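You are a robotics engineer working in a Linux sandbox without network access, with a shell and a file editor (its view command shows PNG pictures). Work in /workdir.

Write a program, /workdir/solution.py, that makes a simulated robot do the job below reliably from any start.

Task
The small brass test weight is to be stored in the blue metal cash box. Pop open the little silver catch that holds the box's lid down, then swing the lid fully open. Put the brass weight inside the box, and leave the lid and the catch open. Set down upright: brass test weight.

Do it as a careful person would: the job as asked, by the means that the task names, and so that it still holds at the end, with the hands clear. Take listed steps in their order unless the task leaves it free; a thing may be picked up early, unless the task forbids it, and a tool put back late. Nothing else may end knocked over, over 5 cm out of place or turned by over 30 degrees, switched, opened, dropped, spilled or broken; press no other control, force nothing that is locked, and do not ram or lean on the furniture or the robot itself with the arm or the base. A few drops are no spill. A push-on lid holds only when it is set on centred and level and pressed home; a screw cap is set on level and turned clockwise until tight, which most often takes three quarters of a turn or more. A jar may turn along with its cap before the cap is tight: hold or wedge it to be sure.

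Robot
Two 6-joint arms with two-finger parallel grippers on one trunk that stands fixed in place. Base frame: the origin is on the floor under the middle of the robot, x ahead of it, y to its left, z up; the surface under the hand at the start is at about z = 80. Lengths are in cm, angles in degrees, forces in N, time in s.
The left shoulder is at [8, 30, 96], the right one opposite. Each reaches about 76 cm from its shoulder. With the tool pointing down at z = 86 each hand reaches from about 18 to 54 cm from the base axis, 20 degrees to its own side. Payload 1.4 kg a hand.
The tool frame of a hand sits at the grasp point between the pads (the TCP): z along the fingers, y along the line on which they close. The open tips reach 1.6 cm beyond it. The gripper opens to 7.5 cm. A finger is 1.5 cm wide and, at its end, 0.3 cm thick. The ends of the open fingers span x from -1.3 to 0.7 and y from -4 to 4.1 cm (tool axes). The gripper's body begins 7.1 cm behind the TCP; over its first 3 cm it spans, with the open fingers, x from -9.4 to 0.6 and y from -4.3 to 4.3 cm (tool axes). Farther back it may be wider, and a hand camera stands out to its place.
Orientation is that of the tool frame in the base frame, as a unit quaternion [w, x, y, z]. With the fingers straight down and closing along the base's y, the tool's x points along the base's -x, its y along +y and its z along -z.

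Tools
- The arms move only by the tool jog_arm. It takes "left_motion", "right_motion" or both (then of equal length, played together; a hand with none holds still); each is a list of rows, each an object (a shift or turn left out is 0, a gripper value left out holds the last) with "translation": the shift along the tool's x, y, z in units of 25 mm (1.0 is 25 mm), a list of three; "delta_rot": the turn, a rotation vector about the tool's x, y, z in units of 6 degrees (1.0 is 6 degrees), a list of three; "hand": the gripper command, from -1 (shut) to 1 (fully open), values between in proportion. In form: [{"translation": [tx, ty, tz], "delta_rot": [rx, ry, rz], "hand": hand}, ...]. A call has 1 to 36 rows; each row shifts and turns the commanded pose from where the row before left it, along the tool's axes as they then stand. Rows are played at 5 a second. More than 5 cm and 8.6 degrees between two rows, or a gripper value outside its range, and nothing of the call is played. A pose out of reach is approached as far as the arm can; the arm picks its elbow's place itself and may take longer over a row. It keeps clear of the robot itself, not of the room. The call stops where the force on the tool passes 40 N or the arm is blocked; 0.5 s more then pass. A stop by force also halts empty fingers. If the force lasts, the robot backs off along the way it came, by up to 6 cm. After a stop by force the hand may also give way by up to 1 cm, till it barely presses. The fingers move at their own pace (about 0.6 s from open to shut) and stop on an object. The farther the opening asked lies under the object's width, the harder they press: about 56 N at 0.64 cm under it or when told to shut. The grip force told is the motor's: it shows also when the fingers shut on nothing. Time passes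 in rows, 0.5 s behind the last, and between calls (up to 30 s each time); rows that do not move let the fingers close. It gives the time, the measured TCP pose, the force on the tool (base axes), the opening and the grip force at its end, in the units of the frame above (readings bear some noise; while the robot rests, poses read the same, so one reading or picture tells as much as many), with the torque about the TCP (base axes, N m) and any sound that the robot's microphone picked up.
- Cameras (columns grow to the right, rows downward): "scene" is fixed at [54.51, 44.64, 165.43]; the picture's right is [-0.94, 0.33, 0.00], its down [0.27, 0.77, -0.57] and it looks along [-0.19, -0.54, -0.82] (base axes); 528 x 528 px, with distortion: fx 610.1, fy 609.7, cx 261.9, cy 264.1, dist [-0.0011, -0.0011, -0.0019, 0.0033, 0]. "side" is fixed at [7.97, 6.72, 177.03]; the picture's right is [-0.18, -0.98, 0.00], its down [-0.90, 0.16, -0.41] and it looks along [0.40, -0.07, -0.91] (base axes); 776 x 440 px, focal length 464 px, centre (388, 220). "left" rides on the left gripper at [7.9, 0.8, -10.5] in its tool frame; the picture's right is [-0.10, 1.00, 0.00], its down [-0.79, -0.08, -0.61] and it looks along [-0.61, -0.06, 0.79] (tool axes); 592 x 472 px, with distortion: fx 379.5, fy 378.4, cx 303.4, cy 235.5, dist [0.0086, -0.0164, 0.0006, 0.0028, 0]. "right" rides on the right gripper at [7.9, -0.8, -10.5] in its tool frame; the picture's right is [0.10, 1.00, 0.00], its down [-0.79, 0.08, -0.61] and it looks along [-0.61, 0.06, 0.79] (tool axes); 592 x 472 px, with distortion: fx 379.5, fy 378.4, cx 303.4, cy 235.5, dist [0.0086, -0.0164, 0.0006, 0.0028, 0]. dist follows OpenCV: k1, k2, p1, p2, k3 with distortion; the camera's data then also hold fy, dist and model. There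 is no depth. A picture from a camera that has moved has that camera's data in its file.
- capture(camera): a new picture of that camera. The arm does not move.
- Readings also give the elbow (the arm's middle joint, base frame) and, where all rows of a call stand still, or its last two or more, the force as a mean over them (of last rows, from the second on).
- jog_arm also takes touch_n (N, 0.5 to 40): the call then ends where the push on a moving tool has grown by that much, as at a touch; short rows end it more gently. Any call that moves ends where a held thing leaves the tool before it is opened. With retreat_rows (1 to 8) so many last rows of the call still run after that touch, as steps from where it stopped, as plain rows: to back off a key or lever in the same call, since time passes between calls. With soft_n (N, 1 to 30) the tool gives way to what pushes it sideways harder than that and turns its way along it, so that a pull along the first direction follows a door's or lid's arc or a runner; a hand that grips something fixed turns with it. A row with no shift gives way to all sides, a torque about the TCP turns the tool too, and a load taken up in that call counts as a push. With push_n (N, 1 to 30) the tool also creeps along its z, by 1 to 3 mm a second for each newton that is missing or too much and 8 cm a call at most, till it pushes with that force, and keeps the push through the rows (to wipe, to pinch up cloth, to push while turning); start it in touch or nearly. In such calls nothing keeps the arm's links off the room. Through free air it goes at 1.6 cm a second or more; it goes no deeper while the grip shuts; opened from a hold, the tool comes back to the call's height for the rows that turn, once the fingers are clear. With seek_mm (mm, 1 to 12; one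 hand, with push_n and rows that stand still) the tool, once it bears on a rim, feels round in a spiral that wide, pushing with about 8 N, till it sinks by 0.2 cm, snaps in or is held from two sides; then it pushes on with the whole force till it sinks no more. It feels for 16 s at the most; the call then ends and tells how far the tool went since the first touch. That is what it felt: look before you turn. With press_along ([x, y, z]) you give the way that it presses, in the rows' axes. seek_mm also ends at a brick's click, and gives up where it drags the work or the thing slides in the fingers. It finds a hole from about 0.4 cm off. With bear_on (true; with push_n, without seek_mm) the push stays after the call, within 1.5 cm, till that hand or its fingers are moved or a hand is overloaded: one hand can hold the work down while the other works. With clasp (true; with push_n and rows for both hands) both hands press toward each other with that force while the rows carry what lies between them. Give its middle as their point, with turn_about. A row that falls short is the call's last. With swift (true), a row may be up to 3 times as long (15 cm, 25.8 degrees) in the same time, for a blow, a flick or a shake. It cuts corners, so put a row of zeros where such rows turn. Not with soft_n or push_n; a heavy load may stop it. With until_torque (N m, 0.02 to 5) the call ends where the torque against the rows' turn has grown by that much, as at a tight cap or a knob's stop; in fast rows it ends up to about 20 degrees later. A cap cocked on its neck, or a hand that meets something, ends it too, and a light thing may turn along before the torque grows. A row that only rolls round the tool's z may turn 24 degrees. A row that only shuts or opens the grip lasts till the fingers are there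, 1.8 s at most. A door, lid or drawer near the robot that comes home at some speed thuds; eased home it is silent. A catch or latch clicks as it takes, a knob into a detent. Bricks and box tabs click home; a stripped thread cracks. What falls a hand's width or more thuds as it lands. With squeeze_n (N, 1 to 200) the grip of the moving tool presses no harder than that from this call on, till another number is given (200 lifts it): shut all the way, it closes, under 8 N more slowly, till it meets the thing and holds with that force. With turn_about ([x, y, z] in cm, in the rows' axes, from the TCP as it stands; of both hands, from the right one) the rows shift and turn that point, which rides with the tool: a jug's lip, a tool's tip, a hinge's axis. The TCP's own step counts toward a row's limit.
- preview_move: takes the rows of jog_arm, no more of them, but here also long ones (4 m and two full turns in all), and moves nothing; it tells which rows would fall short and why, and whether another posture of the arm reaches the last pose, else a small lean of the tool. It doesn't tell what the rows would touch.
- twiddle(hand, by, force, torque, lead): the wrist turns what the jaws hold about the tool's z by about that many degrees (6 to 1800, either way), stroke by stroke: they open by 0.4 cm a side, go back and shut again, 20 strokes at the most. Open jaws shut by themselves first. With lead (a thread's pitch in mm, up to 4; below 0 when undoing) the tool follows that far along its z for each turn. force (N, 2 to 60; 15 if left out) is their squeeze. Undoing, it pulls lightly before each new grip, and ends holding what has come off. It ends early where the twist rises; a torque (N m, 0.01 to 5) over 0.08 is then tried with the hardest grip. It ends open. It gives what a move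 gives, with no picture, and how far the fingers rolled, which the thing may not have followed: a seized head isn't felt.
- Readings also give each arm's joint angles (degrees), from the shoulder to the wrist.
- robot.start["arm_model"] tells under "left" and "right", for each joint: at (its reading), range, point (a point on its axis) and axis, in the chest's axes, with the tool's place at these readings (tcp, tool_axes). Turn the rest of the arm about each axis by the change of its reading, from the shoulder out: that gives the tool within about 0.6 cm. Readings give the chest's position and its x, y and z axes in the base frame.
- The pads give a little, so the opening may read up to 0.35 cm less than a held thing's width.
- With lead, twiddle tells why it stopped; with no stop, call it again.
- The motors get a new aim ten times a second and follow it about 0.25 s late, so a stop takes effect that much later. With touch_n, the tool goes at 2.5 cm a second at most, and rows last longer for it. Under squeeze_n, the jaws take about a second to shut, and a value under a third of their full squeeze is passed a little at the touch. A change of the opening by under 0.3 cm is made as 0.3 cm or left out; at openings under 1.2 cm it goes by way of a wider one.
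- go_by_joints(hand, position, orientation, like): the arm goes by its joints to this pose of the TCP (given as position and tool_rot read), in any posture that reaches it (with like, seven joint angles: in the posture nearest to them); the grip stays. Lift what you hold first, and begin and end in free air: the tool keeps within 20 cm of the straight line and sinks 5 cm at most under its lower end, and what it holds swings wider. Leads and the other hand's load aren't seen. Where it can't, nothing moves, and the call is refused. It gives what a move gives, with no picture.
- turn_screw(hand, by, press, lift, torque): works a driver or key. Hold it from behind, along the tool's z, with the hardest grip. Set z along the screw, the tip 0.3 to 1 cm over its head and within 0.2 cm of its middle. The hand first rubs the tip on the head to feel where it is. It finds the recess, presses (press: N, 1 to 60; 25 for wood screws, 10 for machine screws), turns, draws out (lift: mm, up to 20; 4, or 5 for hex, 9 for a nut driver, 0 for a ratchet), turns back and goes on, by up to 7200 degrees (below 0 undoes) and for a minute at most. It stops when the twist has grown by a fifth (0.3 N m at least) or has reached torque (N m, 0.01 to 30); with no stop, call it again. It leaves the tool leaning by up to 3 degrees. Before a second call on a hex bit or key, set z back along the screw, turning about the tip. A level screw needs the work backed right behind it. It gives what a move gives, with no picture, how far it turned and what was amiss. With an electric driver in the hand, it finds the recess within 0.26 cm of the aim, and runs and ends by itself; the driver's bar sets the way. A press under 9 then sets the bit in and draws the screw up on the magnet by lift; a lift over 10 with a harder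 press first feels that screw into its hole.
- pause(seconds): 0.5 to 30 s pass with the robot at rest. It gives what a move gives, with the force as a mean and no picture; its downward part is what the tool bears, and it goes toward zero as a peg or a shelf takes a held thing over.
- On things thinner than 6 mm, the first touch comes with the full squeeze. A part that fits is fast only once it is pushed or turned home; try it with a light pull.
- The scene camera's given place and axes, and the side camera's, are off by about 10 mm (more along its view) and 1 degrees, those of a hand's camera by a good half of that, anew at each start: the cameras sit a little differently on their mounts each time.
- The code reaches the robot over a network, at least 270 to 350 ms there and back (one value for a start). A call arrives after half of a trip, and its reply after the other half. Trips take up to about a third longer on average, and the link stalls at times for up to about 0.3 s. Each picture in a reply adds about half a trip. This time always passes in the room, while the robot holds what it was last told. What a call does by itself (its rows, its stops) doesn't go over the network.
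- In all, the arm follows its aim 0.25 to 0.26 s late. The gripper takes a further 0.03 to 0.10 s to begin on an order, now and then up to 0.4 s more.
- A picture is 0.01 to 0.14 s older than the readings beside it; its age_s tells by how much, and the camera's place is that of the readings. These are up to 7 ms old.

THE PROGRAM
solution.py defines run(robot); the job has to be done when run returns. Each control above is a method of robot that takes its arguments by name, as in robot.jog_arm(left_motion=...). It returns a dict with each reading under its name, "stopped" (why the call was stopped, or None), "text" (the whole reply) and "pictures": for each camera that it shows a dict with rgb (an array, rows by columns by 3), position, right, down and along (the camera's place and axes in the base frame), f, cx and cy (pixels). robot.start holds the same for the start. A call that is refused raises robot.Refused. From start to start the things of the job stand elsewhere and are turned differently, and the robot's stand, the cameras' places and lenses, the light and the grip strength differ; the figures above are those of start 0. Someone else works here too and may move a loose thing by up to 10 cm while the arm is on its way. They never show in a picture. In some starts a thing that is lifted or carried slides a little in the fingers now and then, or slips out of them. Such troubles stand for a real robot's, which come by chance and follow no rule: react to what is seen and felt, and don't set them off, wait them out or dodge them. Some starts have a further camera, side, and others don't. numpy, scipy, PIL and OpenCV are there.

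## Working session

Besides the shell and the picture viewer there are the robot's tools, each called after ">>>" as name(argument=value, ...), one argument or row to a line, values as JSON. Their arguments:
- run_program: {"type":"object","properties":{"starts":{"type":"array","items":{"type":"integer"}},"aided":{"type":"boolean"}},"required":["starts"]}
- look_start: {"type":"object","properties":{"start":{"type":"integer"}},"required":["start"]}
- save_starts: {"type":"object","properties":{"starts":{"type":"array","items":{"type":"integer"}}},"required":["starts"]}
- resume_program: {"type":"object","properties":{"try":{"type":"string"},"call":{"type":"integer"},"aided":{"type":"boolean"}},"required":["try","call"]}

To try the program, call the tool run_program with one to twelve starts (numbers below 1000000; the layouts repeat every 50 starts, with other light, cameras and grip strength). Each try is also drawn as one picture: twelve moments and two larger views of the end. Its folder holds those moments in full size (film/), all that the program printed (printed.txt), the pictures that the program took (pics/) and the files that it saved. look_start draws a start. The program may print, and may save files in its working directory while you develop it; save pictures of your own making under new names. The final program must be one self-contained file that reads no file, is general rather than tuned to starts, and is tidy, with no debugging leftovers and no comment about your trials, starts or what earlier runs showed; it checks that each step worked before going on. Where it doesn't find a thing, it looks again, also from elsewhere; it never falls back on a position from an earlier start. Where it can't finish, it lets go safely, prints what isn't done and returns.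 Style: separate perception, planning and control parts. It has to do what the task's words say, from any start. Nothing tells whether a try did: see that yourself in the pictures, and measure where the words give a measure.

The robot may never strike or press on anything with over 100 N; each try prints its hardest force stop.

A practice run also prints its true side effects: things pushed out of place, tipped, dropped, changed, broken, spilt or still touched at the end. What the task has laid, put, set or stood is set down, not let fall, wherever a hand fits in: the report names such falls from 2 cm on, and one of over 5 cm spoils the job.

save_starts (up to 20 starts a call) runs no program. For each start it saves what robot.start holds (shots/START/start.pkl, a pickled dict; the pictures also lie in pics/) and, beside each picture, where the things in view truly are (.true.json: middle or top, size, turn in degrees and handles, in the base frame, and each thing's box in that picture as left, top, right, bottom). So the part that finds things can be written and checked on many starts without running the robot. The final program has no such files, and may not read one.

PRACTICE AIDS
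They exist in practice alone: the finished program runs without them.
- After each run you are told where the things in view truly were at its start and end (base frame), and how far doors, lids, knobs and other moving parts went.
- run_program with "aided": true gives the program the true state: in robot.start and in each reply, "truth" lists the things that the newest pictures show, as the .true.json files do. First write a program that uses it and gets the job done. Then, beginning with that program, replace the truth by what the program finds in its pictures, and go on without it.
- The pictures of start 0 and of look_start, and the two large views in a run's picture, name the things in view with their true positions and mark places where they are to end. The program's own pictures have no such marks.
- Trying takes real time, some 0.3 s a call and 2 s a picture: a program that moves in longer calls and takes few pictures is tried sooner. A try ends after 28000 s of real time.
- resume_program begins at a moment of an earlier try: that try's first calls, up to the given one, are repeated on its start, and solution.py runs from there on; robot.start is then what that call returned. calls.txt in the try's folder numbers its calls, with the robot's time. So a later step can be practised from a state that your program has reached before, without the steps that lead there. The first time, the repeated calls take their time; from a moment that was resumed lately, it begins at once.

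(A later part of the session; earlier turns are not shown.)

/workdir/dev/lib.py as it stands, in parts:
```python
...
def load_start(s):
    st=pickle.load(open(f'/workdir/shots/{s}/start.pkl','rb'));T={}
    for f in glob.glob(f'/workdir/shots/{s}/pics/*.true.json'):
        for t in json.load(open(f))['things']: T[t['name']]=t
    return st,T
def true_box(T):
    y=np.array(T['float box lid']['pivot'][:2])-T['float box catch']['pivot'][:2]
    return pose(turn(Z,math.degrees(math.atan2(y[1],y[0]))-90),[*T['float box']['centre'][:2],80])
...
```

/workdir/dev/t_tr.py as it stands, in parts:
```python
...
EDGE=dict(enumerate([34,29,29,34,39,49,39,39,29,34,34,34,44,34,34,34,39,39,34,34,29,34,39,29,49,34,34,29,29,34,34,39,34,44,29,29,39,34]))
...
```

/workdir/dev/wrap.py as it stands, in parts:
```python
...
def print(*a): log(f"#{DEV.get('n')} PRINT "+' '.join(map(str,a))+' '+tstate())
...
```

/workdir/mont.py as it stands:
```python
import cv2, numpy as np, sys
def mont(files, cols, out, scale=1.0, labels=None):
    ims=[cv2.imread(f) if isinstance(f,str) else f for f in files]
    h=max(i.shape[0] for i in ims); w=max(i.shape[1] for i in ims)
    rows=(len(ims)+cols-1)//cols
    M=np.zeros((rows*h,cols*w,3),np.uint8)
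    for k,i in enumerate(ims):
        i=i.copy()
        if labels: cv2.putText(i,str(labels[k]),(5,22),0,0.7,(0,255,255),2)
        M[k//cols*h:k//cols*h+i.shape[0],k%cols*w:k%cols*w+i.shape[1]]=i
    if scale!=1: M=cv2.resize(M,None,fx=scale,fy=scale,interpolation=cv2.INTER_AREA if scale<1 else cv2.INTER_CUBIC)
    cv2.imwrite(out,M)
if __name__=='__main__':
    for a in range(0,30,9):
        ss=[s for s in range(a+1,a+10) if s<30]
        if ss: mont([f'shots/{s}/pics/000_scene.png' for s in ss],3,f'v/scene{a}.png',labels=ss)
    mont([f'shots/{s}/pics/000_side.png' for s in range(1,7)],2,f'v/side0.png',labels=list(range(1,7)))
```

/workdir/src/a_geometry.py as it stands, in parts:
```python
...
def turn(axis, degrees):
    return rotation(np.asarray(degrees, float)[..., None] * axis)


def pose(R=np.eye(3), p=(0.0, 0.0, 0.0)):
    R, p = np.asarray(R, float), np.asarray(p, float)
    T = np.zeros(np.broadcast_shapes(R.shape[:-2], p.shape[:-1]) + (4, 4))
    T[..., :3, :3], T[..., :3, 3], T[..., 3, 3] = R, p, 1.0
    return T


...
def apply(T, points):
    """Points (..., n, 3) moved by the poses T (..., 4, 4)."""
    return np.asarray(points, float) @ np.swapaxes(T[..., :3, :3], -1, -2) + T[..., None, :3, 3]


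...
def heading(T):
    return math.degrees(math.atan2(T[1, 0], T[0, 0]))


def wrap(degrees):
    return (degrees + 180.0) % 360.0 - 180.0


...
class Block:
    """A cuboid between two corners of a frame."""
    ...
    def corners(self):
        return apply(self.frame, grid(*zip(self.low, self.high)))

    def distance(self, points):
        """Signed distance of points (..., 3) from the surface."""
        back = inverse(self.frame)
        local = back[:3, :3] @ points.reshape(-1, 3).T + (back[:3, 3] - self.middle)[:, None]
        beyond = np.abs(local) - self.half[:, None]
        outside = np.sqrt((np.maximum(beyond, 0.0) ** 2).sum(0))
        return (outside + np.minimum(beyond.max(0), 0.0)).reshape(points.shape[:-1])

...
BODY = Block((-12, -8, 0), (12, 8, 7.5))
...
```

```bash
cd /workdir; cat src/e_lid.py src/f_weight.py src/g_control.py
```

```text
# ---- The lid ----

PAD = np.array([(x, 0.0, z) for z in np.arange(TIP[2], -1.5, -0.15)
                for x in np.arange(FINGER_BACK, np.interp(-z, -FINGER[:, 0], FINGER[:, 1]) - 0.05, -0.15)])
PUSHERS = np.r_[SKIN[::3], finger_points(0.0)[:, :3]]


class Swing:
    """A way to move the lid, in the box's frame.

    The tool goes from `hover` to the start of the first leg, along the legs and on to `leave`. With an
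    `opening`, it pinches the tab, which is then `held` wide; without, its shut fingers push.
    """

    def __init__(self, side, score, hover, legs, leave, opening=0.0, held=0.0):
        self.side, self.score, self.hover, self.legs, self.leave = side, score, hover, legs, leave
        self.opening, self.held = opening, held


def swing_gaps(arm, q, width, lids, space):
    """Clearance of the fingers from the lid at its poses and from all else, and of the rest of the arm from anything."""
    centres, radii = arm.spheres(q, width)
    fingers, rest = split_gaps(space.distance(centres), radii)
    on_lid, beside_lid = split_gaps(LID.distance(apply(inverse(lids), centres)), radii)
    return on_lid, fingers, np.minimum(rest, beside_lid)


def plan_pinch(arm, box, motion, space, now):
    """The best way to move the lid by its tab: held by its faces, or by its ends, about which it can turn.

    `motion` gives the lid's poses in the box's frame for shares of the way.
    """
    def swings(numbers, spin, shares):
        by_ends = spin % 180 != 0
        R = turn(Z, spin) @ rotation(numbers[:, :3] * (1, 0, 1)) @ DOWN @ turn(Y, numbers[:, 1])
        heights = PAD @ R[:, 2].T
        heights -= heights.min(0)
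        weights = np.clip((1.6 - heights) / 0.3, 0, 1)
        weights /= weights.sum(0)
        local = weights.T @ PAD
        spot = np.c_[TAB.middle[0] + np.clip(numbers[:, 3], -1.6, 1.6) * (not by_ends),
                     np.full(len(R), TAB.middle[1]), TAB.low[2] + 0.4 + (weights * heights).sum(0)]
        pivot = (numbers[:, 4:5] * shares + numbers[:, 5:6] * 4 * shares * (1 - shares)) * by_ends
        path = motion(shares) @ holding(turn(X, pivot) @ R[:, None], local[:, None], spot[:, None])
        hover = motion(0.0) @ shifted(holding(R, local, spot), 3.0 * unit(Z - R[:, :, 2]))
        leave = shifted(path[:, -1], 3.5 * unit(0.5 * motion(1.0)[:3, 2] - path[:, -1, :3, 2]))
        return np.concatenate([hover[:, None], path, leave[:, None]], 1), pivot

    def judge_of(spin, held):
        shares = np.linspace(0, 1, 9)
        lids = box @ motion(np.r_[0, shares, 1])

        def judge(numbers):
            path, pivot = swings(numbers, spin, shares)
            q, room = arm.solve(box @ path)

            def score(chosen):
                on_lid, fingers, rest = swing_gaps(arm, q[chosen], held, lids, space)
                askew = norm(numbers[chosen][:, [0, 2]])
                return (2 * reward(room[chosen].min(-1) - 1.5, 8.0) + 2 * reward(rest.min(-1) - 0.7, 1.8)
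                        + reward(np.minimum(on_lid, fingers).min(-1) + 0.05, 0.3) - (askew / 9) ** 2
                        - 0.008 * np.abs(np.diff(pivot[chosen])).sum(-1) - 0.001 * norm(q[chosen, 0] - now))
            return reachable_first(room.min(-1) - 1.5, score, 250)
        return judge

    best = None
    for spin, held, opening in ((0, 0.8, 3.4), (180, 0.8, 3.4), (90, 5.0, FULL_WIDTH), (270, 5.0, FULL_WIDTH)):
        seeds = scatter(1500, (-5, 5), (-70, 70), (-5, 5), (-1.6, 1.6), (-10, 110), (-20, 20))
        numbers, score = evolve(judge_of(spin, held), seeds, np.array([3, 8, 3, 0.8, 12, 8]), size=70)
        if best is None or score > best.score:
            path = swings(numbers[None], spin, np.linspace(0, 1, 52))[0][0]
            best = Swing(arm.side, score, path[0], [path[1:-1]], path[-1], opening, held)
    return best


def swinging(lid):
    """The lid's motion from an angle to its stop."""
    return lambda shares: lid_frame(lid + (LID_OPEN - 0.5 - lid) * np.asarray(shares))


def sliding(move):
    """The shut lid's motion while the box slides to a pose in its present frame."""
    return lambda shares: blend(np.eye(4), move, shares)


def lid_resting_on(points):
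    """The angle at which the lid rests on points (..., n, 3), and how far under it they reach."""
    y, z = HINGE[1] - points[..., 1], points[..., 2] - HINGE[2]
    radius = np.hypot(y, z)
    depth = np.minimum(HINGE[1] - LID.low[1] - radius, LID.high[0] - np.abs(points[..., 0]))
    angles = np.degrees(np.arctan2(z, y) + (HINGE[2] - LID.low[2]) / np.maximum(radius, 1.0))
    return np.where(depth > 0, angles, 0.0).max(-1), depth.max(-1)


def about_hinge(R, x, radius, polar):
    """Tool poses with the fingertips at a radius and an angle about the hinge."""
    polar = np.radians(polar)
    x, y, z = np.broadcast_arrays(x, HINGE[1] - radius * np.cos(polar), HINGE[2] + radius * np.sin(polar))
    return holding(R, TIP, np.stack([x, y, z], -1))


def plan_prise(arm, box, catch, space, now):
    """The best way to lift the lid with the fingertips under its pin, slip under its edge and push it over."""
    catch_blocks = [block.moved(catch_frame(catch)) for block in CATCH]

    def swings(numbers, steps):
        """Steps from -2 to -1 lift the pin, on to 0 they slip under the lid, and on to 1 they swing it."""
        R = box[:3, :3].T @ attitude(numbers)
        skin = (SKIN - TIP) @ np.swapaxes(R, -1, -2)
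        tip = np.c_[numbers[:, 3], BODY.low[1] - 0.05 - skin[..., 1].max(-1), np.zeros(len(R))]
        skin = skin + tip[:, None]
        under = np.minimum(PIN.high[0] + 0.15 - np.abs(skin[..., 0]), skin[..., 1] - PIN.low[1] + 0.2)
        tip[:, 2] = PIN.low[2] - 0.45 - np.where(under > 0, skin[..., 2], 0.0).max(-1)
        radius = np.hypot(HINGE[1] - tip[:, 1:2], tip[:, 2:] - HINGE[2])
        first = np.degrees(np.arctan2(tip[:, 2:] - HINGE[2], HINGE[1] - tip[:, 1:2]))
        lifted = np.clip(numbers[:, 4:5], 4.0, 9.0)
        slipped, share = np.clip(steps + 1, 0, 1), np.clip(steps, 0, 1)
        spins = (numbers[:, None, 7:10] * share[:, None] + numbers[:, None, 10:13] * (4 * share * (1 - share))[:, None])
        R = rotation(spins) @ R[:, None]
        x = tip[:, :1] + numbers[:, 5:6] * share
        radius = radius - numbers[:, 6:7] * slipped

        def poses(last):
            return about_hinge(R, x, radius, first + (lifted - first) * np.clip(steps + 2, 0, 1) + 8.0 * slipped
                               + (last - lifted - 8.0) * share)

        path = poses(2 * LID_OPEN + 1.5 - lid_resting_on(apply(poses(LID_OPEN)[:, -1], PUSHERS))[0][:, None])
        hover = shifted(path[:, 0], -3.0 * Y)
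        leave = shifted(path[:, -1], 3.5 * unit(-path[:, -1, :3, 2] - Y))
        return np.concatenate([hover[:, None], path, leave[:, None]], 1), skin

    steps = np.array([-2, -1, -0.67, -0.33, 0, 0.15, 0.3, 0.5, 0.7, 0.85, 1.0])

    def judge(numbers):
        path, skin = swings(numbers, steps)
        q, room = arm.solve(box @ path)

        def score(chosen):
            angles, depth = lid_resting_on(apply(path[chosen], PUSHERS))
            angles[:, 2] = np.clip(numbers[chosen, 4], 4.0, 9.0)
            angles[:, -1] = LID_OPEN
            _, fingers, rest = swing_gaps(arm, q[chosen], 0.0, box @ lid_frame(angles), space)
            near = apply(path[chosen, :2], SKIN)
            beside = np.min([block.distance(near) for block in catch_blocks], 0).min((-1, -2))
            overlap = np.min([np.minimum(0.9 - np.abs(skin[chosen, :, 0] + shift), skin[chosen, :, 1] - PIN.low[1]).max(-1)
                              for shift in (-0.7, 0.7)], 0)
            slope = np.degrees(np.arcsin(-path[chosen, 1, 2, 2]))
            ahead = np.diff(angles[:, 2:-1]).min(-1)
            return (2 * reward(room[chosen].min(-1) - 1.5, 8.0) + 2 * reward(rest.min(-1) - 0.7, 1.8)
                    + reward(fingers[:, 3:].min(-1), 0.6) + 2 * reward(beside + 0.2, 0.7) + 2 * reward(overlap - 0.3, 0.55)
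                    + 2 * reward(depth[:, 5:-1].min(-1) - 1.5, 1.2) + reward(ahead + 0.5, 1.0)
                    - (np.maximum(slope - 5, 0) / 20) ** 2 - 0.004 * norm(numbers[chosen, 7:])
                    - 0.02 * np.abs(numbers[chosen, 5]) - 0.001 * norm(q[chosen, 0] - now))
        return reachable_first(room.min(-1) - 1.5, score, 400)

    turns = scatter(120000, (-100, 100), (-100, 100), (-180, 180))
    R = attitude(turns)
    turns = turns[(np.abs(R[:, 2, 2] + 0.25) < 0.3) & (R[:, :, 2] @ box[:3, 1] > -0.1) & (np.abs(R[:, 2, 1]) > 0.6)]
    turns = turns[arm.solve(holding(attitude(turns), TIP, at(box, (0, -8.5, 6.5))))[1] > 1.5][:1200]
    if not len(turns):
        return None
    seeds = np.c_[turns, scatter(len(turns), (-0.5, 0.8), (4, 7), (-8, 8), (2.5, 4), *[(-25, 25)] * 3, *[(-4, 4)] * 3)]
    spread = np.array([6, 6, 10, 0.3, 1, 2, 0.4] + [10] * 3 + [5] * 3)
    numbers, score = evolve(judge, seeds, spread, rounds=12, size=110)
    path = swings(numbers[None], np.r_[np.linspace(-2, 0, 13)[:-1], np.linspace(0, 1, 41)])[0][0]
    return Swing(arm.side, score, path[0], [path[1:8], path[7:14], path[13:-1]], path[-1])


def plan_shove(arm, box, lid, space, now):
    """The best way to push a partly open lid on to its stop with the shut fingers."""
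    def swings(numbers, shares):
        R = rotation(numbers[:, None, 5:8] * shares[:, None]) @ (box[:3, :3].T @ attitude(numbers))[:, None]
        x, radius = numbers[:, 3:4], numbers[:, 4:5]
        wanted = polar = lid - 7.0 + (LID_OPEN + 8.5 - lid) * shares
        for _ in range(2):
            polar = polar + wanted - lid_resting_on(apply(about_hinge(R, x, radius, polar), PUSHERS))[0]
        path = about_hinge(R, x, radius, polar)
        hover, leave = (shifted(path[:, end], -2.0 * path[:, end, :3, 2] - 1.5 * lid_frame(angle)[:3, 2])
                        for end, angle in ((0, lid), (-1, LID_OPEN)))
        return np.concatenate([hover[:, None], path, leave[:, None]], 1)

    def judge(numbers):
        path = swings(numbers, np.linspace(0, 1, 4))
        q, room = arm.solve(box @ path)

        def score(chosen):
            angles, depth = lid_resting_on(apply(path[chosen], PUSHERS))
            angles[:, :2], angles[:, -1] = lid, LID_OPEN
            on_lid, fingers, rest = swing_gaps(arm, q[chosen], 0.0, box @ lid_frame(angles), space)
            return (2 * reward(room[chosen].min(-1) - 1.5, 8.0) + 2 * reward(rest.min(-1) - 0.7, 1.8)
                    + reward(np.minimum(fingers.min(-1), on_lid[:, 0]) - 0.3, 1.2)
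                    + 2 * reward(depth[:, 1:-1].min(-1) - 1.0, 1.2) - 0.03 * np.abs(numbers[chosen, 3])
                    - 0.08 * np.abs(numbers[chosen, 4] - 13.0) - 0.004 * norm(numbers[chosen, 5:])
                    - 0.001 * norm(q[chosen, 0] - now))
        return reachable_first(room.min(-1) - 1.5, score, 400)

    seeds = scatter(3000, (-90, 90), (-100, 40), (-180, 180), (-9, 9), (11, 14.5), *[(-10, 10)] * 3)
    numbers, score = evolve(judge, seeds, np.array([10, 10, 20, 2.5, 0.7, 8, 8, 8]), rounds=7, size=110)
    path = swings(numbers[None], np.linspace(0, 1, 25))[0]
    return Swing(arm.side, score, path[0], [path[1:-1]], path[-1])


# ---- The weight ----

BODY_PITCHES, KNOB_PITCHES = np.arange(-132.0, 133.0, 6.0), np.arange(-66.0, -47.0, 3.0)
# Poses of the tool in the weight's frame: with the pads on its body, or on its knob for the longest reach.
GRASPS = np.r_[holding(DOWN @ turn(Y, BODY_PITCHES), (-0.45, 0.0, 0.15), WEIGHT_CORE),
               holding(DOWN @ turn(Y, KNOB_PITCHES), (0.15, 0.0, 0.7), (0.0, 0.0, 5.75))]
WEIGHT_HULL = np.r_[WeightMatcher.PARTS[0][:36:2], WeightMatcher.PARTS[2][-18::6]]
CLEAR_OF_REST = 2.5
TRANSFER_COST = 1.8


class Hold:
    """How a hand meets the resting weight: `path` leads from the grasp straight up and then into the open."""

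    def __init__(self, side, grasp, rest, path, score):
        self.side, self.grasp, self.rest, self.path, self.score = side, grasp, rest, path, score


def hold_paths(arm, tools, slant, lean, rise, shares):
    """Paths that lift the tools, then go back along them by `slant` and lean them outward."""
    shares = np.asarray(shares)
    heights = np.r_[0.0, CLEAR_OF_REST + (rise - CLEAR_OF_REST) * shares]
    shares = np.r_[0.0, shares][:, None]
    back = -tools[:, :3, 2] * (1, 1, 0) * slant[:, None] * (rise - CLEAR_OF_REST)
    axes = unit(np.cross(tools[:, :3, 3] - arm.base, Z)) * lean[:, None]
    return pose(rotation(axes[:, None] * shares) @ tools[:, None, :3, :3],
                tools[:, None, :3, 3] + heights[:, None] * Z + back[:, None] * shares)


def plan_holds(arm, space, rests, in_box, grasps=GRASPS, effort=400):
    """For each of the grasps, the best hold at any of the weight's poses at rest, or None."""
    random = np.random.default_rng(3)
    count = 40 * effort
    rest, grasp = random.integers(len(rests), size=count), random.integers(len(grasps), size=count)
    upright = rests[rest, 2, 2] > 0.5
    spin = np.where(upright, random.uniform(0, 360, count), 180.0 * random.integers(2, size=count))
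    tools = rests[rest] @ pose(turn(Z, spin)) @ grasps[grasp]
    usable = np.flatnonzero(tools[:, 2, 2] < -0.4)
    usable = usable[arm.solve(tools[usable])[1] > 2][:3 * effort]
    rest, grasp, tools = rest[usable], grasp[usable], tools[usable]
    if in_box:
        rise, (slant, lean) = 10.2, (random.uniform(-0.4, 1, (2, len(tools))).clip(0) * [[0.9], [22.0]])
    else:
        rise, slant, lean = 7.0, np.full(len(tools), 1.5), np.zeros(len(tools))
    holds = [None] * len(grasps)
    if not len(tools):
        return holds
    paths = hold_paths(arm, tools, slant, lean, rise, (0.0, 0.5, 1.0) if in_box else (0.0, 1.0))
    q, room = arm.solve(paths)

    def score(chosen):
        fingers, others = space.gaps(arm, q[chosen], FULL_WIDTH)
        carried = apply(paths[chosen] @ inverse(grasps[grasp[chosen]])[:, None], WEIGHT_HULL)
        return (2 * reward(room[chosen].min(-1) - 2, 8.0) + 2 * reward(others.min(-1) - 0.8, 2.2)
                + 2 * reward(fingers.min(-1) - 0.2, 1.1) + 2 * reward(space.distance(carried, False).min((-1, -2)) - 0.6, 1.6)
                - 0.6 * (1 + tools[chosen, 2, 2]) - 0.01 * lean[chosen] - 0.2 * slant[chosen] * in_box
                - 2.2 * (grasps[grasp[chosen], 2, 3] > 4.5))

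    scores = reachable_first(room.min(-1) - 2, score, effort)
    for index in np.argsort(scores):
        if scores[index] > -20:
            holds[grasp[index]] = Hold(arm.side, grasps[grasp[index]], rests[rest[index]], paths[index], scores[index])
    return holds


def spots_in_box(box, near=None):
    """Poses of the weight all over the box's floor, or near a point of it."""
    spots = grid(np.arange(-9.0, 9.1, 0.5), np.arange(-5.0, 5.1, 0.5), (FLOOR,))
    if near is not None:
        spots = spots[np.argsort(norm(spots - near))[:40]]
    return box @ standing(spots)


def spots_on_counter(box, edge, space):
    """Free places on the counter on both sides of the box, well behind its edge."""
    spots = grid(edge + np.array([6.0, 12.0, 19.0]), box[1, 3] + np.arange(-22.0, 42.0, 4.5), (TABLE,))
    free = np.minimum(space.distance(spots + 3.0 * Z, False), BODY.moved(box).distance(spots + 3.0 * Z))
    return spots[(free > 5.5) & (spots[:, 1] > -36.0)]


def plan_transfer(arms, spaces, weight, box, edge):
    """The first pair of holds, to pick the weight up and to put it down, on its best way into the box; or None.

    Where no hand can do it in one go, the weight is set down on the counter and grasped anew.
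    """
    def table(rests, in_box, effort):
        return [hold for side in SIDES for hold in plan_holds(arms[side], spaces[side], rests, in_box, effort=effort)]

    def scores(holds):
        return np.array([HOPELESS if hold is None else hold.score for hold in holds])

    picks = table(weight[None], is_in_box(weight, box), 700)
    puts = table(spots_in_box(box), True, 3000)
    worth = scores(puts)
    if (scores(picks) + worth).max() < -TRANSFER_COST - 0.6:
        spots = spots_on_counter(box, edge, spaces[SIDES[0]])
        rests = list(standing(spots))
        if weight[2, 2] < 0.5:
            rests += [lying(spot, direction) for spot in spots[spots[:, 0] > edge + 10][::3] for direction in range(0, 360, 45)]
        relays = [table(rest[None], False, 130) for rest in rests]
        for _ in range(3):
            for relay in relays:
                onward = scores(relay) + (scores(relay) + worth).max() - TRANSFER_COST
                puts = [hold if new > old else put for hold, put, new, old in zip(relay, puts, onward, worth)]
                worth = np.maximum(worth, onward)
    best = (scores(picks) + worth).argmax()
    return (picks[best], puts[best]) if picks[best] and puts[best] else None


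# ======================================================================================
# Control
# ======================================================================================

class Failed(Exception):
    """A step did not work."""


class Hand:
    """Moves one arm. Poses are true ones, as far as the tracker knows the errors of the readings."""

    # How far friction makes each joint trail its command as a rule, and how far it may be driven against a load.
    SLACK = np.array([0.22, 0.5, 0.4, 0.35, 0.45, 0.3])
    MOST_STRAIN = np.array([2.0, 3.0, 3.5, 5.0, 5.0, 6.0])

    def __init__(self, robot, side, tracker):
        self.robot, self.side, self.tracker, self.nominal = robot, side, tracker, tracker.arms[side]
        self.read(robot.start)
        self.aim, self.opening = self.joints.copy(), FULL_WIDTH
        self.slack, self.sag, self.strain = self.SLACK.copy(), np.zeros(6), np.zeros(6)

    def read(self, reply):
        w, x, y, z = reply[self.side + "_tool_rot"]
        self.reading = pose(Rotation.from_quat([x, y, z, w]).as_matrix(), reply[self.side + "_position"])
        self.joints, self.width = self.nominal.solve(self.reading)[0], reply[self.side + "_width"]

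    @property
    def arm(self):
        return self.tracker.arm(self.side)

    @property
    def pose(self):
        return self.arm.tool(self.joints)

    @property
    def offset(self):
        """What is added to the joints' commands for the arm's own weight and for its load."""
        return self.sag + self.strain

    def play(self, joints, opening=None, **options):
        """Commands the joint vectors, one a row. Raises Failed where the robot stops the move."""
        limits = self.nominal.limits + (0.3, -0.3)
        limits[2, 0] = self.nominal.straight + 4.0
        self.opening = self.opening if opening is None else opening
        rows, last = [], self.nominal.tool(self.aim)
        for q in np.clip(joints, limits[:, 0], limits[:, 1]):
            for T in line(last, self.nominal.tool(q), 4.8, 8.3):
                step, last = inverse(last) @ T, T
                rows.append({"translation": (step[:3, 3] / 2.5).tolist(), "hand": 2 * self.opening / FULL_WIDTH - 1,
                             "delta_rot": (rotation_vector(step[:3, :3]) / 6).tolist()})
            self.aim = q
        for first in range(0, len(rows), 36):
            reply = self.robot.jog_arm(**{self.side + "_motion": rows[first:first + 36]}, **options)
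            self.read(reply)
            if reply["stopped"]:
                self.aim = self.joints + self.offset
                raise Failed(f"the {self.side} arm was stopped: {reply['stopped']}")

    def follow(self, poses, pace=3.5, loaded=False):
        """Goes along closely spaced poses, at most `pace` a row, gently at both ends.

        Where it ends tells of the load, or else of the joints' sag and friction.
        """
        path = np.r_[[self.joints], self.arm.solve(np.asarray(poses))[0]]
        tools = self.nominal.tool(path)
        steps = inverse(tools[:-1]) @ tools[1:]
        effort = np.maximum(norm(steps[:, :3, 3]) / pace, norm(rotation_vector(steps[:, :3, :3])) / min(7.5, 3 * pace))
        effort = np.r_[0.0, np.cumsum(effort + 1e-6)]
        time = np.linspace(0, 1, math.ceil(1.35 * effort[-1]) + 1)
        marks = effort[-1] * (time - 0.3 * np.sin(2 * np.pi * time) / (2 * np.pi))
        path = np.stack([np.interp(marks, effort, joint) for joint in path.T], -1)
        lead, aims = self.lead(), []
        for before, q in zip(path, path[1:]):
            lead = np.clip(lead + 3 * (q - before), -self.slack, self.slack)
            aims.append(q + lead + self.offset)
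        self.play(aims)
        error, way = path[-1] - self.joints, np.sign(lead) * (np.abs(lead) > 0.9 * self.slack)
        if loaded:
            self.strain = np.clip(self.strain + 0.7 * error, -self.MOST_STRAIN, self.MOST_STRAIN)
        else:
            self.sag += 0.25 * np.clip(error, -1, 1) * np.abs(way)
            if pace <= 1.5:
                self.slack = np.clip(self.slack + 0.3 * way * np.clip(error, -1, 1), 0.5 * self.SLACK, 2.5 * self.SLACK)

    def lead(self):
        """How far the command is ahead of each joint for its friction."""
        return np.clip(self.aim - self.joints - self.offset, -self.slack, self.slack)

    def move(self, target, pace=1.5):
        self.follow(line(self.pose, target, 0.5), pace)

    def work(self, poses, stretch=3.0, pace=1.2, tolerance=0.25):
        """Goes along poses with a load, which it learns stretch by stretch, and presses on to the last one."""
        length = norm(np.diff(at(poses, TIP), axis=0)).sum()
        for part in np.array_split(poses, min(len(poses), math.ceil(length / stretch + 0.01))):
            self.follow(part, pace, True)
        for _ in range(3):
            if norm(self.miss(poses[-1])) > tolerance:
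                self.follow(poses[-1:], pace, True)

    def aim_for(self, goal):
        """The command that brings the joints from rest to a goal near by."""
        error, lead = goal - self.joints, self.aim - self.joints - self.offset
        way = np.sign(error) * (np.abs(error) > 0.15)
        lead = np.where((way != 0) & (way * lead < 0.6 * self.slack), 0.6 * way * self.slack, lead)
        return goal + np.clip(lead, -3.5 * self.SLACK, 3.5 * self.SLACK) + self.offset

    def miss(self, target):
        return at(target, TIP) - at(self.pose, TIP)

    def settle(self, target, tolerance=0.13, tries=5):
        """Works the fingertips onto a pose near by. Returns how far off they stay."""
        for _ in range(tries):
            if norm(self.miss(target)) < tolerance:
                break
            self.play([self.aim_for(self.arm.solve(target)[0])])
        return norm(self.miss(target))

    def push(self, start, way, length, give, step=0.4):
        """Goes along a line step by step, till its end or till the hand trails by `give`.

        Returns the poses passed, and how much of the length is left.
        """
        passed, side_step, lead = [self.pose], np.zeros(3), self.lead()
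        travel, before = -self.miss(start) @ way, self.joints
        while True:
            gone = -self.miss(start) @ way
            if gone > length - 0.08 or travel - gone > give:
                return np.array(passed), length - gone
            if len(passed) > 1:
                side_step = np.clip(side_step + 0.5 * (self.miss(start) + gone * way), -0.6, 0.6)
            travel += np.clip(length - gone, 0.25, step)
            q = self.arm.solve(shifted(start, travel * way + side_step))[0]
            lead, before = np.clip(lead + 1.5 * (q - before), -self.slack, self.slack), q
            self.play([q + lead + self.offset])
            passed.append(self.pose)

    def grip(self, opening, squeeze=200):
        self.play([self.aim] * 2, opening, squeeze_n=squeeze)

    def relax(self):
        """Stops pressing and bearing."""
        self.strain = np.zeros(6)
        self.play([self.joints + self.sag] * 2)
```

```bash
cd /workdir; cat dev/wrap.py dev/lib.py dev/v2.py dev/v5.py dev/t_catch.py dev/t_mv.py dev/t_tr.py; ls runs
```

```text
import pickle, time as _time, traceback
np.set_printoptions(suppress=True,precision=2,linewidth=200)
DEV={'truth':{},'views':[],'t':0}
def _things(r):
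    t=r.get('truth')
    if t is None: return {}
    out={k['name']:dict(k) for k in (t['things'] if isinstance(t,dict) else t)}
    for k in out.values():
        if 'centre' not in k and 'top' in k: k['centre']=k['top']
    return out
class Spy:
    def __init__(s,robot): s.r=robot;s.start=robot.start;s.Refused=robot.Refused;DEV['truth'].update(_things(robot.start));s.n=0
    def __getattr__(s,name):
        def call(**kw):
            r=getattr(s.r,name)(**kw);s.n+=1;DEV['n']=s.n;DEV['truth'].update(_things(r));DEV['t']=r.get('time',DEV['t'])
            for l in r['text'].split('\n'):
                if 'heard' in l: log('    '+l)
            return r
        return call
def tbox():
    T=DEV['truth']
    y=np.array(T['float box lid']['pivot'][:2])-T['float box catch']['pivot'][:2]
    return pose(turn(Z,math.degrees(math.atan2(y[1],y[0]))-90),[*T['float box']['centre'][:2],80])
def tstate():
    T=DEV['truth']
    if not T: return ''
    g=lambda n,k:T.get(n,{}).get(k)
    f=lambda v:','.join(map(str,v or []))
    return f"T[c{g('float box catch','now')} l{g('float box lid','now')} b{f((g('float box','centre') or [])[:2])},{g('float box','yaw')} w{f(g('brass test weight','centre'))}/{g('brass test weight','tilt')}]"
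def trace(cls,name,fn):
    old=getattr(cls,name)
    def new(self,*a,**k):
        r=old(self,*a,**k)
        m=fn(self,r,*a,**k)
        if m: log(f"#{DEV.get('n')} {name} {m}")
        return r
    setattr(cls,name,new)
def tip_in_box(h): return at(inverse(h.tracker.box())@h.pose,TIP)
LOG=[]
def log(m): LOG.append(m)
def finish():
    open('log.txt','w').write('\n'.join(LOG)+'\n'); pickle.dump(DEV['views'],open('views.pkl','wb'))
if VERBOSE>1:
    trace(Hand,'play',lambda s,r,*a,**k:f"{s.side[0]} tip{tip_in_box(s)} lag{s.tracker.box()[:3,:3].T@(s.pose-s.arm.tool(s.aim-s.offset))[:3,3]} w{s.width} {tstate()}")
def keep(view,**k):
    DEV['views'].append(dict(n=DEV['n'],pic=dict(rgb=view.rgb,f=view.focal[0],fy=view.focal[1],cx=view.centre[0],cy=view.centre[1],dist=view.distortion,right=view.frame[:3,0],down=view.frame[:3,1],along=view.frame[:3,2],position=view.frame[:3,3]),free=np.packbits(view.free),name=view.name,truth=copy.deepcopy(DEV['truth']),**k))
def _see(s,r,hand,*a,**k):
    view,fit=r
    keep(view,rel=fit.relative,good=fit.is_good(),lid=s.lid,catch=s.catch,pred=inverse(s.tracker.camera(hand.side,hand.joints))@s.box,kind='box')
    if fit.is_good() and fit.surprise<3 and fit.quality>1.7 and VERBOSE<1: return
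    return f"{'ok' if fit.is_good() else 'BAD'} s{fit.support:.2f} c{fit.contrast:.2f} d{fit.detail:.2f} sur{fit.surprise:.1f} box{s.tracker.state[:3]} lid{s.lid}"
trace(Job,'see_box',_see)
def _pc(s,r,hand,p): return f"{p.side} {p.score:.1f} {p.angle.min():.0f}-{p.angle.max():.0f} tip{at(p.start,TIP)} way{p.way} len{p.length:.1f} z{p.start[:3,2]} x{p.start[:3,0]} slack{hand.slack/hand.SLACK}"
if VERBOSE: trace(Job,'push_catch',_pc)
trace(Job,'read_catch',lambda s,r,v,f:f"seen {CATCH_ANGLES[r.argmax()]:.0f} ({r.max():.1f}) -> {s.catch:.0f} {tstate()}")
trace(Job,'swing',lambda s,r,hand,p,q:f"{p.side} w{p.held} legs{len(p.legs)} {p.score:.1f} {tstate()}")
trace(Job,'ease',lambda s,r,box,*a:f"{box[:2,3]} {heading(box):.0f} {r[0]:.1f} {r[1]}")
trace(Job,'read_lid',lambda s,r,*a:f"{s.lid} {tstate()}")
trace(Job,'find_box',lambda s,r,*a:f"{s.tracker.state[:3]} lid{s.lid} edge{s.edge:.1f} {tstate()}")
def wstr(W): return 'None' if W is None else f"{at(W,(0,0,3.05))} up{W[2,2]:.0f}"
trace(Job,'find_weight',lambda s,r,*a:wstr(s.weight))
_fw=find_weight
def find_weight(view,camera,box,lid,*a):
    r=_fw(view,camera,box,lid,*a);keep(view,kind='weight',camera=camera,box=box,lid=lid,W=r[0],match=r[1])
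    log(f"#{DEV.get('n')}  weight {view.name} {r[1]:.2f} {wstr(r[0])}");return r
_fl=find_load
def find_load(view,mount,grasp):
    r=_fl(view,mount,grasp);keep(view,kind='load',mount=mount,grasp=grasp,G=r[0],match=r[1])
    log(f"#{DEV.get('n')}  load {r[1]:.2f} shift{at(inverse(r[0]),WEIGHT_CORE)-at(inverse(grasp),WEIGHT_CORE)} turn{rotation_vector(r[0][:3,:3].T@grasp[:3,:3])} {tstate()}");return r
def hstr(h): return f"{h.side[0]} p{math.degrees(math.atan2(-h.grasp[0,2],-h.grasp[2,2])):.0f}{'K'*int(h.grasp[2,3]>4.5)} {h.score:.1f} {h.rest[:2,3]}"
trace(Job,'pick_up',lambda s,r,hand,h:f"{hstr(h)} w{hand.width} strain{hand.strain} {tstate()}")
trace(Job,'put_down',lambda s,r,hand,h:f"{hstr(h)} {tstate()}")
def print(*a): log(f"#{DEV.get('n')} PRINT "+' '.join(map(str,a))+' '+tstate())
_run=run
def run(robot):
    t=_time.time();robot=Spy(robot)
    try: _run(robot)
    except Exception: log(traceback.format_exc()[-900:])
    log(f"END calls {DEV.get('n')} t{DEV['t']} cpu{_time.process_time():.0f} real{_time.time()-t:.0f} "+tstate());finish()
import sys,pickle,json,glob,os,time; sys.path.insert(0,'/workdir'); sys.path.insert(0,'/workdir/dev')
os.environ.setdefault('OMP_NUM_THREADS','1'); os.environ.setdefault('OPENBLAS_NUM_THREADS','1')
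for _f in sorted(glob.glob('/workdir/src/*.py')): exec(compile(open(_f).read(),_f,'exec'))
from mont import mont
np.set_printoptions(suppress=True,precision=2,linewidth=200)
def load_start(s):
    st=pickle.load(open(f'/workdir/shots/{s}/start.pkl','rb'));T={}
    for f in glob.glob(f'/workdir/shots/{s}/pics/*.true.json'):
        for t in json.load(open(f))['things']: T[t['name']]=t
    return st,T
def true_box(T):
    y=np.array(T['float box lid']['pivot'][:2])-T['float box catch']['pivot'][:2]
    return pose(turn(Z,math.degrees(math.atan2(y[1],y[0]))-90),[*T['float box']['centre'][:2],80])
def read_pose(r,h):
    w,x,y,z=r[h+'_tool_rot']; return pose(Rotation.from_quat([x,y,z,w]).as_matrix(),r[h+'_position'])
def show(view,T=None,blocks=(),k=1,mask=True):
    im=cv2.resize((255*(view.rgb[...,::-1]/255)**.75).astype(np.uint8),None,fx=k,fy=k,interpolation=cv2.INTER_CUBIC)
    if mask: cv2.drawContours(im,[c*k for c in cv2.findContours(1-view.free,cv2.RETR_LIST,cv2.CHAIN_APPROX_NONE)[0]],-1,(0,0,255),1)
    if T is not None:
        o=block_outline(blocks,inverse(T)[:3,3],.4)
        for u,r in zip(view.project(o.points,T),o.rim): cv2.circle(im,tuple(int((v+.5)*k) for v in u),1,(0,255,255) if r else (0,255,0),-1)
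    return im
from lib import *
def loadv(f):
    out=[]
    for d in pickle.load(open(f'/workdir/runs/{f}/views.pkl','rb')):
        v=View(d['pic'],d['name']); v.free=np.unpackbits(d['free'])[:v.free.size].reshape(v.free.shape); d['v']=v; out.append(d)
    return out
def crop(v,T,blocks,centre=(0,-9,6.3),half=3.6,px=440,draw=True):
    c=v.project(np.array([centre],float),T)[0]; s=half*v.focal[0]/at(T,centre)[2]; k=px/(2*s)
    up=v.project(np.array([centre],float)+[0,0.3,1],T)[0]-c; a=math.atan2(up[0],-up[1]); R=k*np.array([[math.cos(a),math.sin(a)],[-math.sin(a),math.cos(a)]])
    M=np.c_[R,px/2-R@c]
    im=cv2.warpAffine((255*(v.rgb[...,::-1]/255)**.7).astype(np.uint8),M,(px,px),flags=cv2.INTER_CUBIC)
    if draw:
        o=block_outline(blocks,inverse(T)[:3,3],.15)
        for u in v.project(o.points,T): cv2.circle(im,tuple(int(round(x)) for x in M@[*u,1]),1,(0,0,255),-1)
    return im
if __name__=='__main__':
    V=[d for d in loadv('010_start20') if 'pred' in d]
    mont([crop(d['v'],d['rel'],(SHUT_BOX,TAB,PIN)+CATCH) for d in V],4,'/workdir/v/a.png')
from v2 import *
ims=[];L=[]
for f in sys.argv[1:]:
  for d in loadv(f):
    if d.get('kind','box')!='box' or d['lid']>0 or not d['good']: continue
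    c=d['truth']['float box catch']['now'];e=catch_evidence(d['v'],d['rel'],0.)
    eye=inverse(d['rel'])[:3,3]-(0,-9,6.5)
    print(d['n'],'true',c,'seen',CATCH_ANGLES[e.argmax()],'eye',unit(eye),round(norm(eye)),e[::4].round(1))
    ims.append(crop(d['v'],d['rel'],tuple(b.moved(catch_frame(c)) for b in CATCH)+(SHUT_BOX,PIN),px=300,half=4.2));L.append(d['n'])
mont(ims,5,'/workdir/v/a.png',labels=L)
from lib import *
model=CatchModel()
R=np.stack([np.array([0,-1,.0])-unit([0,.5,-1])*(unit([0,.5,-1])@[0,-1,0]),np.zeros(3),unit([0,.5,-1])],1);R[:,0]=unit(R[:,0]);R[:,1]=np.cross(R[:,2],R[:,0])
tips=np.array([[-1.5,-9.26,7.9],[-1.52,-9.25,7.62],[-1.77,-9.26,7.06],[-2.07,-9.28,6.64],[-2.29,-9.34,6.17],[-2.56,-9.34,5.8],[-2.73,-9.33,5.44],[-2.85,-9.34,5.17]])
#print(model.push(37.8,R,tips-R@[0,0,1.55]),'true 37.8 38.4 43.8 50.3 55.9 62.7 67.9 71.6')
for s in map(int,sys.argv[1:]):
    st,T=load_start(s);B=true_box(T);w=T['brass test weight']['centre']
    edge=T['label printer']['centre'][0]-40.6 if 'label printer' in T else 38
    space=Space([SHUT_BOX.moved(B),TAB.moved(B),WEIGHT.moved(pose(p=(w[0],w[1],80)))]+shop_blocks(edge,B))
    out=f'{s:2d} {B[:2,3].round()} {wrap(heading(B)-90):4.0f}'
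    for h in SIDES:
        arm=Arm(st,h);now=arm.solve(read_pose(st,h))[0];out+=f' | {h[0]}'
        for a in (0,42,62):
            p=plan_stroke(model,arm,B,a,space,now)
            if p.score<-100: break
            out+=f' [{p.score:5.1f} {p.angle.min():.0f}-{p.angle.max():.0f}]';now=arm.solve(B@p.start)[0]
    print(out,flush=True)
from lib import *
model=CatchModel()
for s in map(int,sys.argv[1:]):
    st,T=load_start(s);B0=true_box(T);w=T['brass test weight']['centre']
    edge=T['label printer']['centre'][0]-40.6 if 'label printer' in T else 38
    out=f'{s:2d} {B0[:2,3].round()} {wrap(heading(B0)-90):4.0f} e{edge:.0f}'
    for h,pull,yaw in (('right',4,0),('right',4,-24),('right',4,24),('left',4,24),('right',4,-45),('left',4,45)):
        arm=Arm(st,h);now=arm.solve(read_pose(st,h))[0]
        d=unit((arm.base-B0[:3,3])*(1,1,0))
        B=shifted(B0@pose(turn(Z,yaw)),pull*d)
        space=Space([SHUT_BOX.moved(B),TAB.moved(B)]+shop_blocks(edge,B))
        p=plan_stroke(model,arm,B,52,space,now)
        turns=attitude(scatter(6000,(-75,75),(-85,45),(-180,180)))
        ok=arm.solve(holding(turns,TIP,at(B,(-3.6,-9,5.3))))[1]>4
        ok&=turns[:,2,2]<-.35
        best=np.max(turns[ok,:,2]@B[:3,1],initial=-1)
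        out+=f' |{h[0]}{yaw} [{p.score:5.1f} {p.angle.min():.0f}-{p.angle.max():.0f}] {best:.2f}'
    print(out,flush=True)
from lib import *
EDGE=dict(enumerate([34,29,29,34,39,49,39,39,29,34,34,34,44,34,34,34,39,39,34,34,29,34,39,29,49,34,34,29,29,34,34,39,34,44,29,29,39,34]))
if __name__=='__main__':
  for s in list(map(int,sys.argv[1:])) or range(38):
    st,T=load_start(s);B=true_box(T);w=T['brass test weight']['centre'];W=standing((w[0],w[1],80))
    sp=Space([b.moved(B) for b in box_obstacles(105.,78.)]+shop_blocks(EDGE[s],B));arms={h:Arm(st,h) for h in SIDES}
    out=f'{s:2d} {B[:2,3].round()} {wrap(heading(B)-90):4.0f}';t=time.time()
    for k in range(4):
        r=plan_transfer(arms,{h:sp for h in SIDES},W,B,EDGE[s])
        if r is None: out+=' NONE';break
        a,b=r;W=b.rest;ins=is_in_box(W,B)
        out+=f' | {a.side[0]} p{math.degrees(math.atan2(-a.grasp[0,2],-a.grasp[2,2])):.0f}{"K"*int(a.grasp[2,3]>4.5)} {a.score:.1f} {b.score:.1f} -> '+(f'box{(inverse(B)@W)[:2,3]}' if ins else f'{W[:2,3].round()}')
        if ins: break
    print(out,f'{time.time()-t:.1f}s',flush=True)
004_start0
005_start0
006_start0
007_start14
007_start3
007_start34
008_start3
009_start3
010_start14
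010_start20
011_start12
011_start14
011_start3
011_start4
012_start29
012_start3
```

```bash
cd /workdir; cat > dev/o1.py <<'E'
from lib import *
from t_tr import EDGE
for s in range(38):
    st,T=load_start(s);B=true_box(T)
    out=f'{s:2d} {B[:2,3].round()} {wrap(heading(B)-90):4.0f} e{EDGE[s]} far{apply(B,BODY.corners())[:,0].max()-EDGE[s]:.0f} |'
    L=[]
    for n,t in T.items():
        if n.startswith('float box') or 'size' not in t: continue
        c=np.array(t.get('centre',t.get('top')));sz=np.array(t['size'])
        if c[2]<78: continue
        blk=Block(-sz/2,sz/2,pose(turn(Z,t.get('yaw',0)),c))
        d=blk.distance(np.array([[B[0,3],B[1,3],c[2]]]))[0]
        if 0<d<24: L.append((d,f'{n}({c[0]-EDGE[s]:.0f},{c[1]-B[1,3]:.0f}) {d:.0f}'))
    print(out,'; '.join(l for d,l in sorted(L)))
st,T=load_start(0);print(T['float box catch'],T['float box lid'])
E
cd dev; python3 o1.py
```

```text
 0 [45. -3.] -179 e34 far19 | brass test weight(25,21) 22
 1 [54. -3.] -118 e29 far39 | bruised tomato(46,12) 20
 2 [ 42. -10.]  162 e29 far24 | brass test weight(25,22) 22
 3 [46. -4.] -174 e34 far21 | 
 4 [63.  2.]  -79 e39 far38 | label printer(41,25) 22
 5 [61. -4.]   72 e49 far26 | brass test weight(17,15) 13
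 6 [62.  0.] -138 e39 far36 | label printer(41,22) 20; brass test weight(17,22) 21
 7 [ 52. -17.] -127 e39 far28 | 
 8 [ 55. -20.]  -34 e29 far39 | 
 9 [ 54. -13.]    9 e34 far30 | 
10 [ 59. -18.]   -7 e34 far34 | 
11 [59. -8.]  113 e34 far39 | brass test weight(26,17) 14
12 [55. -7.]   -8 e44 far20 | brass test weight(3,25) 23
13 [45.  4.]  -78 e34 far24 | 
14 [54. -8.]  104 e34 far33 | 
15 [52. -8.] -151 e34 far31 | 
16 [ 58. -11.]  -35 e39 far33 | 
17 [ 58. -13.]  147 e39 far33 | brass test weight(13,25) 23
18 [46.  9.]  102 e34 far26 | brass test weight(12,19) 17; label printer(41,18) 24
19 [58. -9.]   40 e34 far38 | 
20 [46. -2.]  170 e29 far27 | brass test weight(18,23) 21
21 [ 56. -10.]   63 e34 far37 | 
22 [ 64. -11.]   66 e39 far40 | 
23 [ 48. -16.]   73 e29 far33 | 
24 [ 61. -12.]   67 e49 far26 | brass test weight(24,16) 18
25 [ 58. -16.]  -14 e34 far34 | 
26 [ 59. -15.]  -84 e34 far37 | 
27 [ 50. -20.]   28 e29 far34 | 
28 [43. -9.] -166 e29 far25 | brass test weight(11,21) 19
29 [ 58. -12.]   20 e34 far36 | brass test weight(17,23) 22
30 [ 50. -23.]   43 e34 far30 | 
31 [ 53. -11.]  -19 e39 far26 | 
32 [55. -5.]  -83 e34 far34 | 
33 [57. -7.]    4 e44 far22 | 
34 [49. -7.]  -63 e29 far34 | brass test weight(20,22) 20
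35 [ 53. -12.]  138 e29 far38 | bruised tomato(46,17) 23; brass test weight(22,26) 24
36 [62. -1.]  -38 e39 far37 | label printer(41,23) 21
37 [49.  5.] -152 e34 far28 | brass test weight(22,18) 17; label printer(41,17) 20
{'name': 'float box catch', 'centre': [35.6, -3.1, 85.5], 'handles': [[34.8, -3.4, 84.8]], 'moves': 'turns', 'axis': [-1.0, -0.02, 0.0], 'pivot': [36.1, -3.4, 84.8], 'now': 0.0, 'shut_open': [0.0, 80.0]} {'name': 'float box lid', 'centre': [44.4, -3.4, 87.9], 'handles': [[37.7, -9.8, 89.3]], 'moves': 'turns', 'axis': [-0.02, 1.0, 0.0], 'pivot': [52.6, -3.0, 87.8], 'now': -0.0, 'shut_open': [0.0, 105.0]}
```

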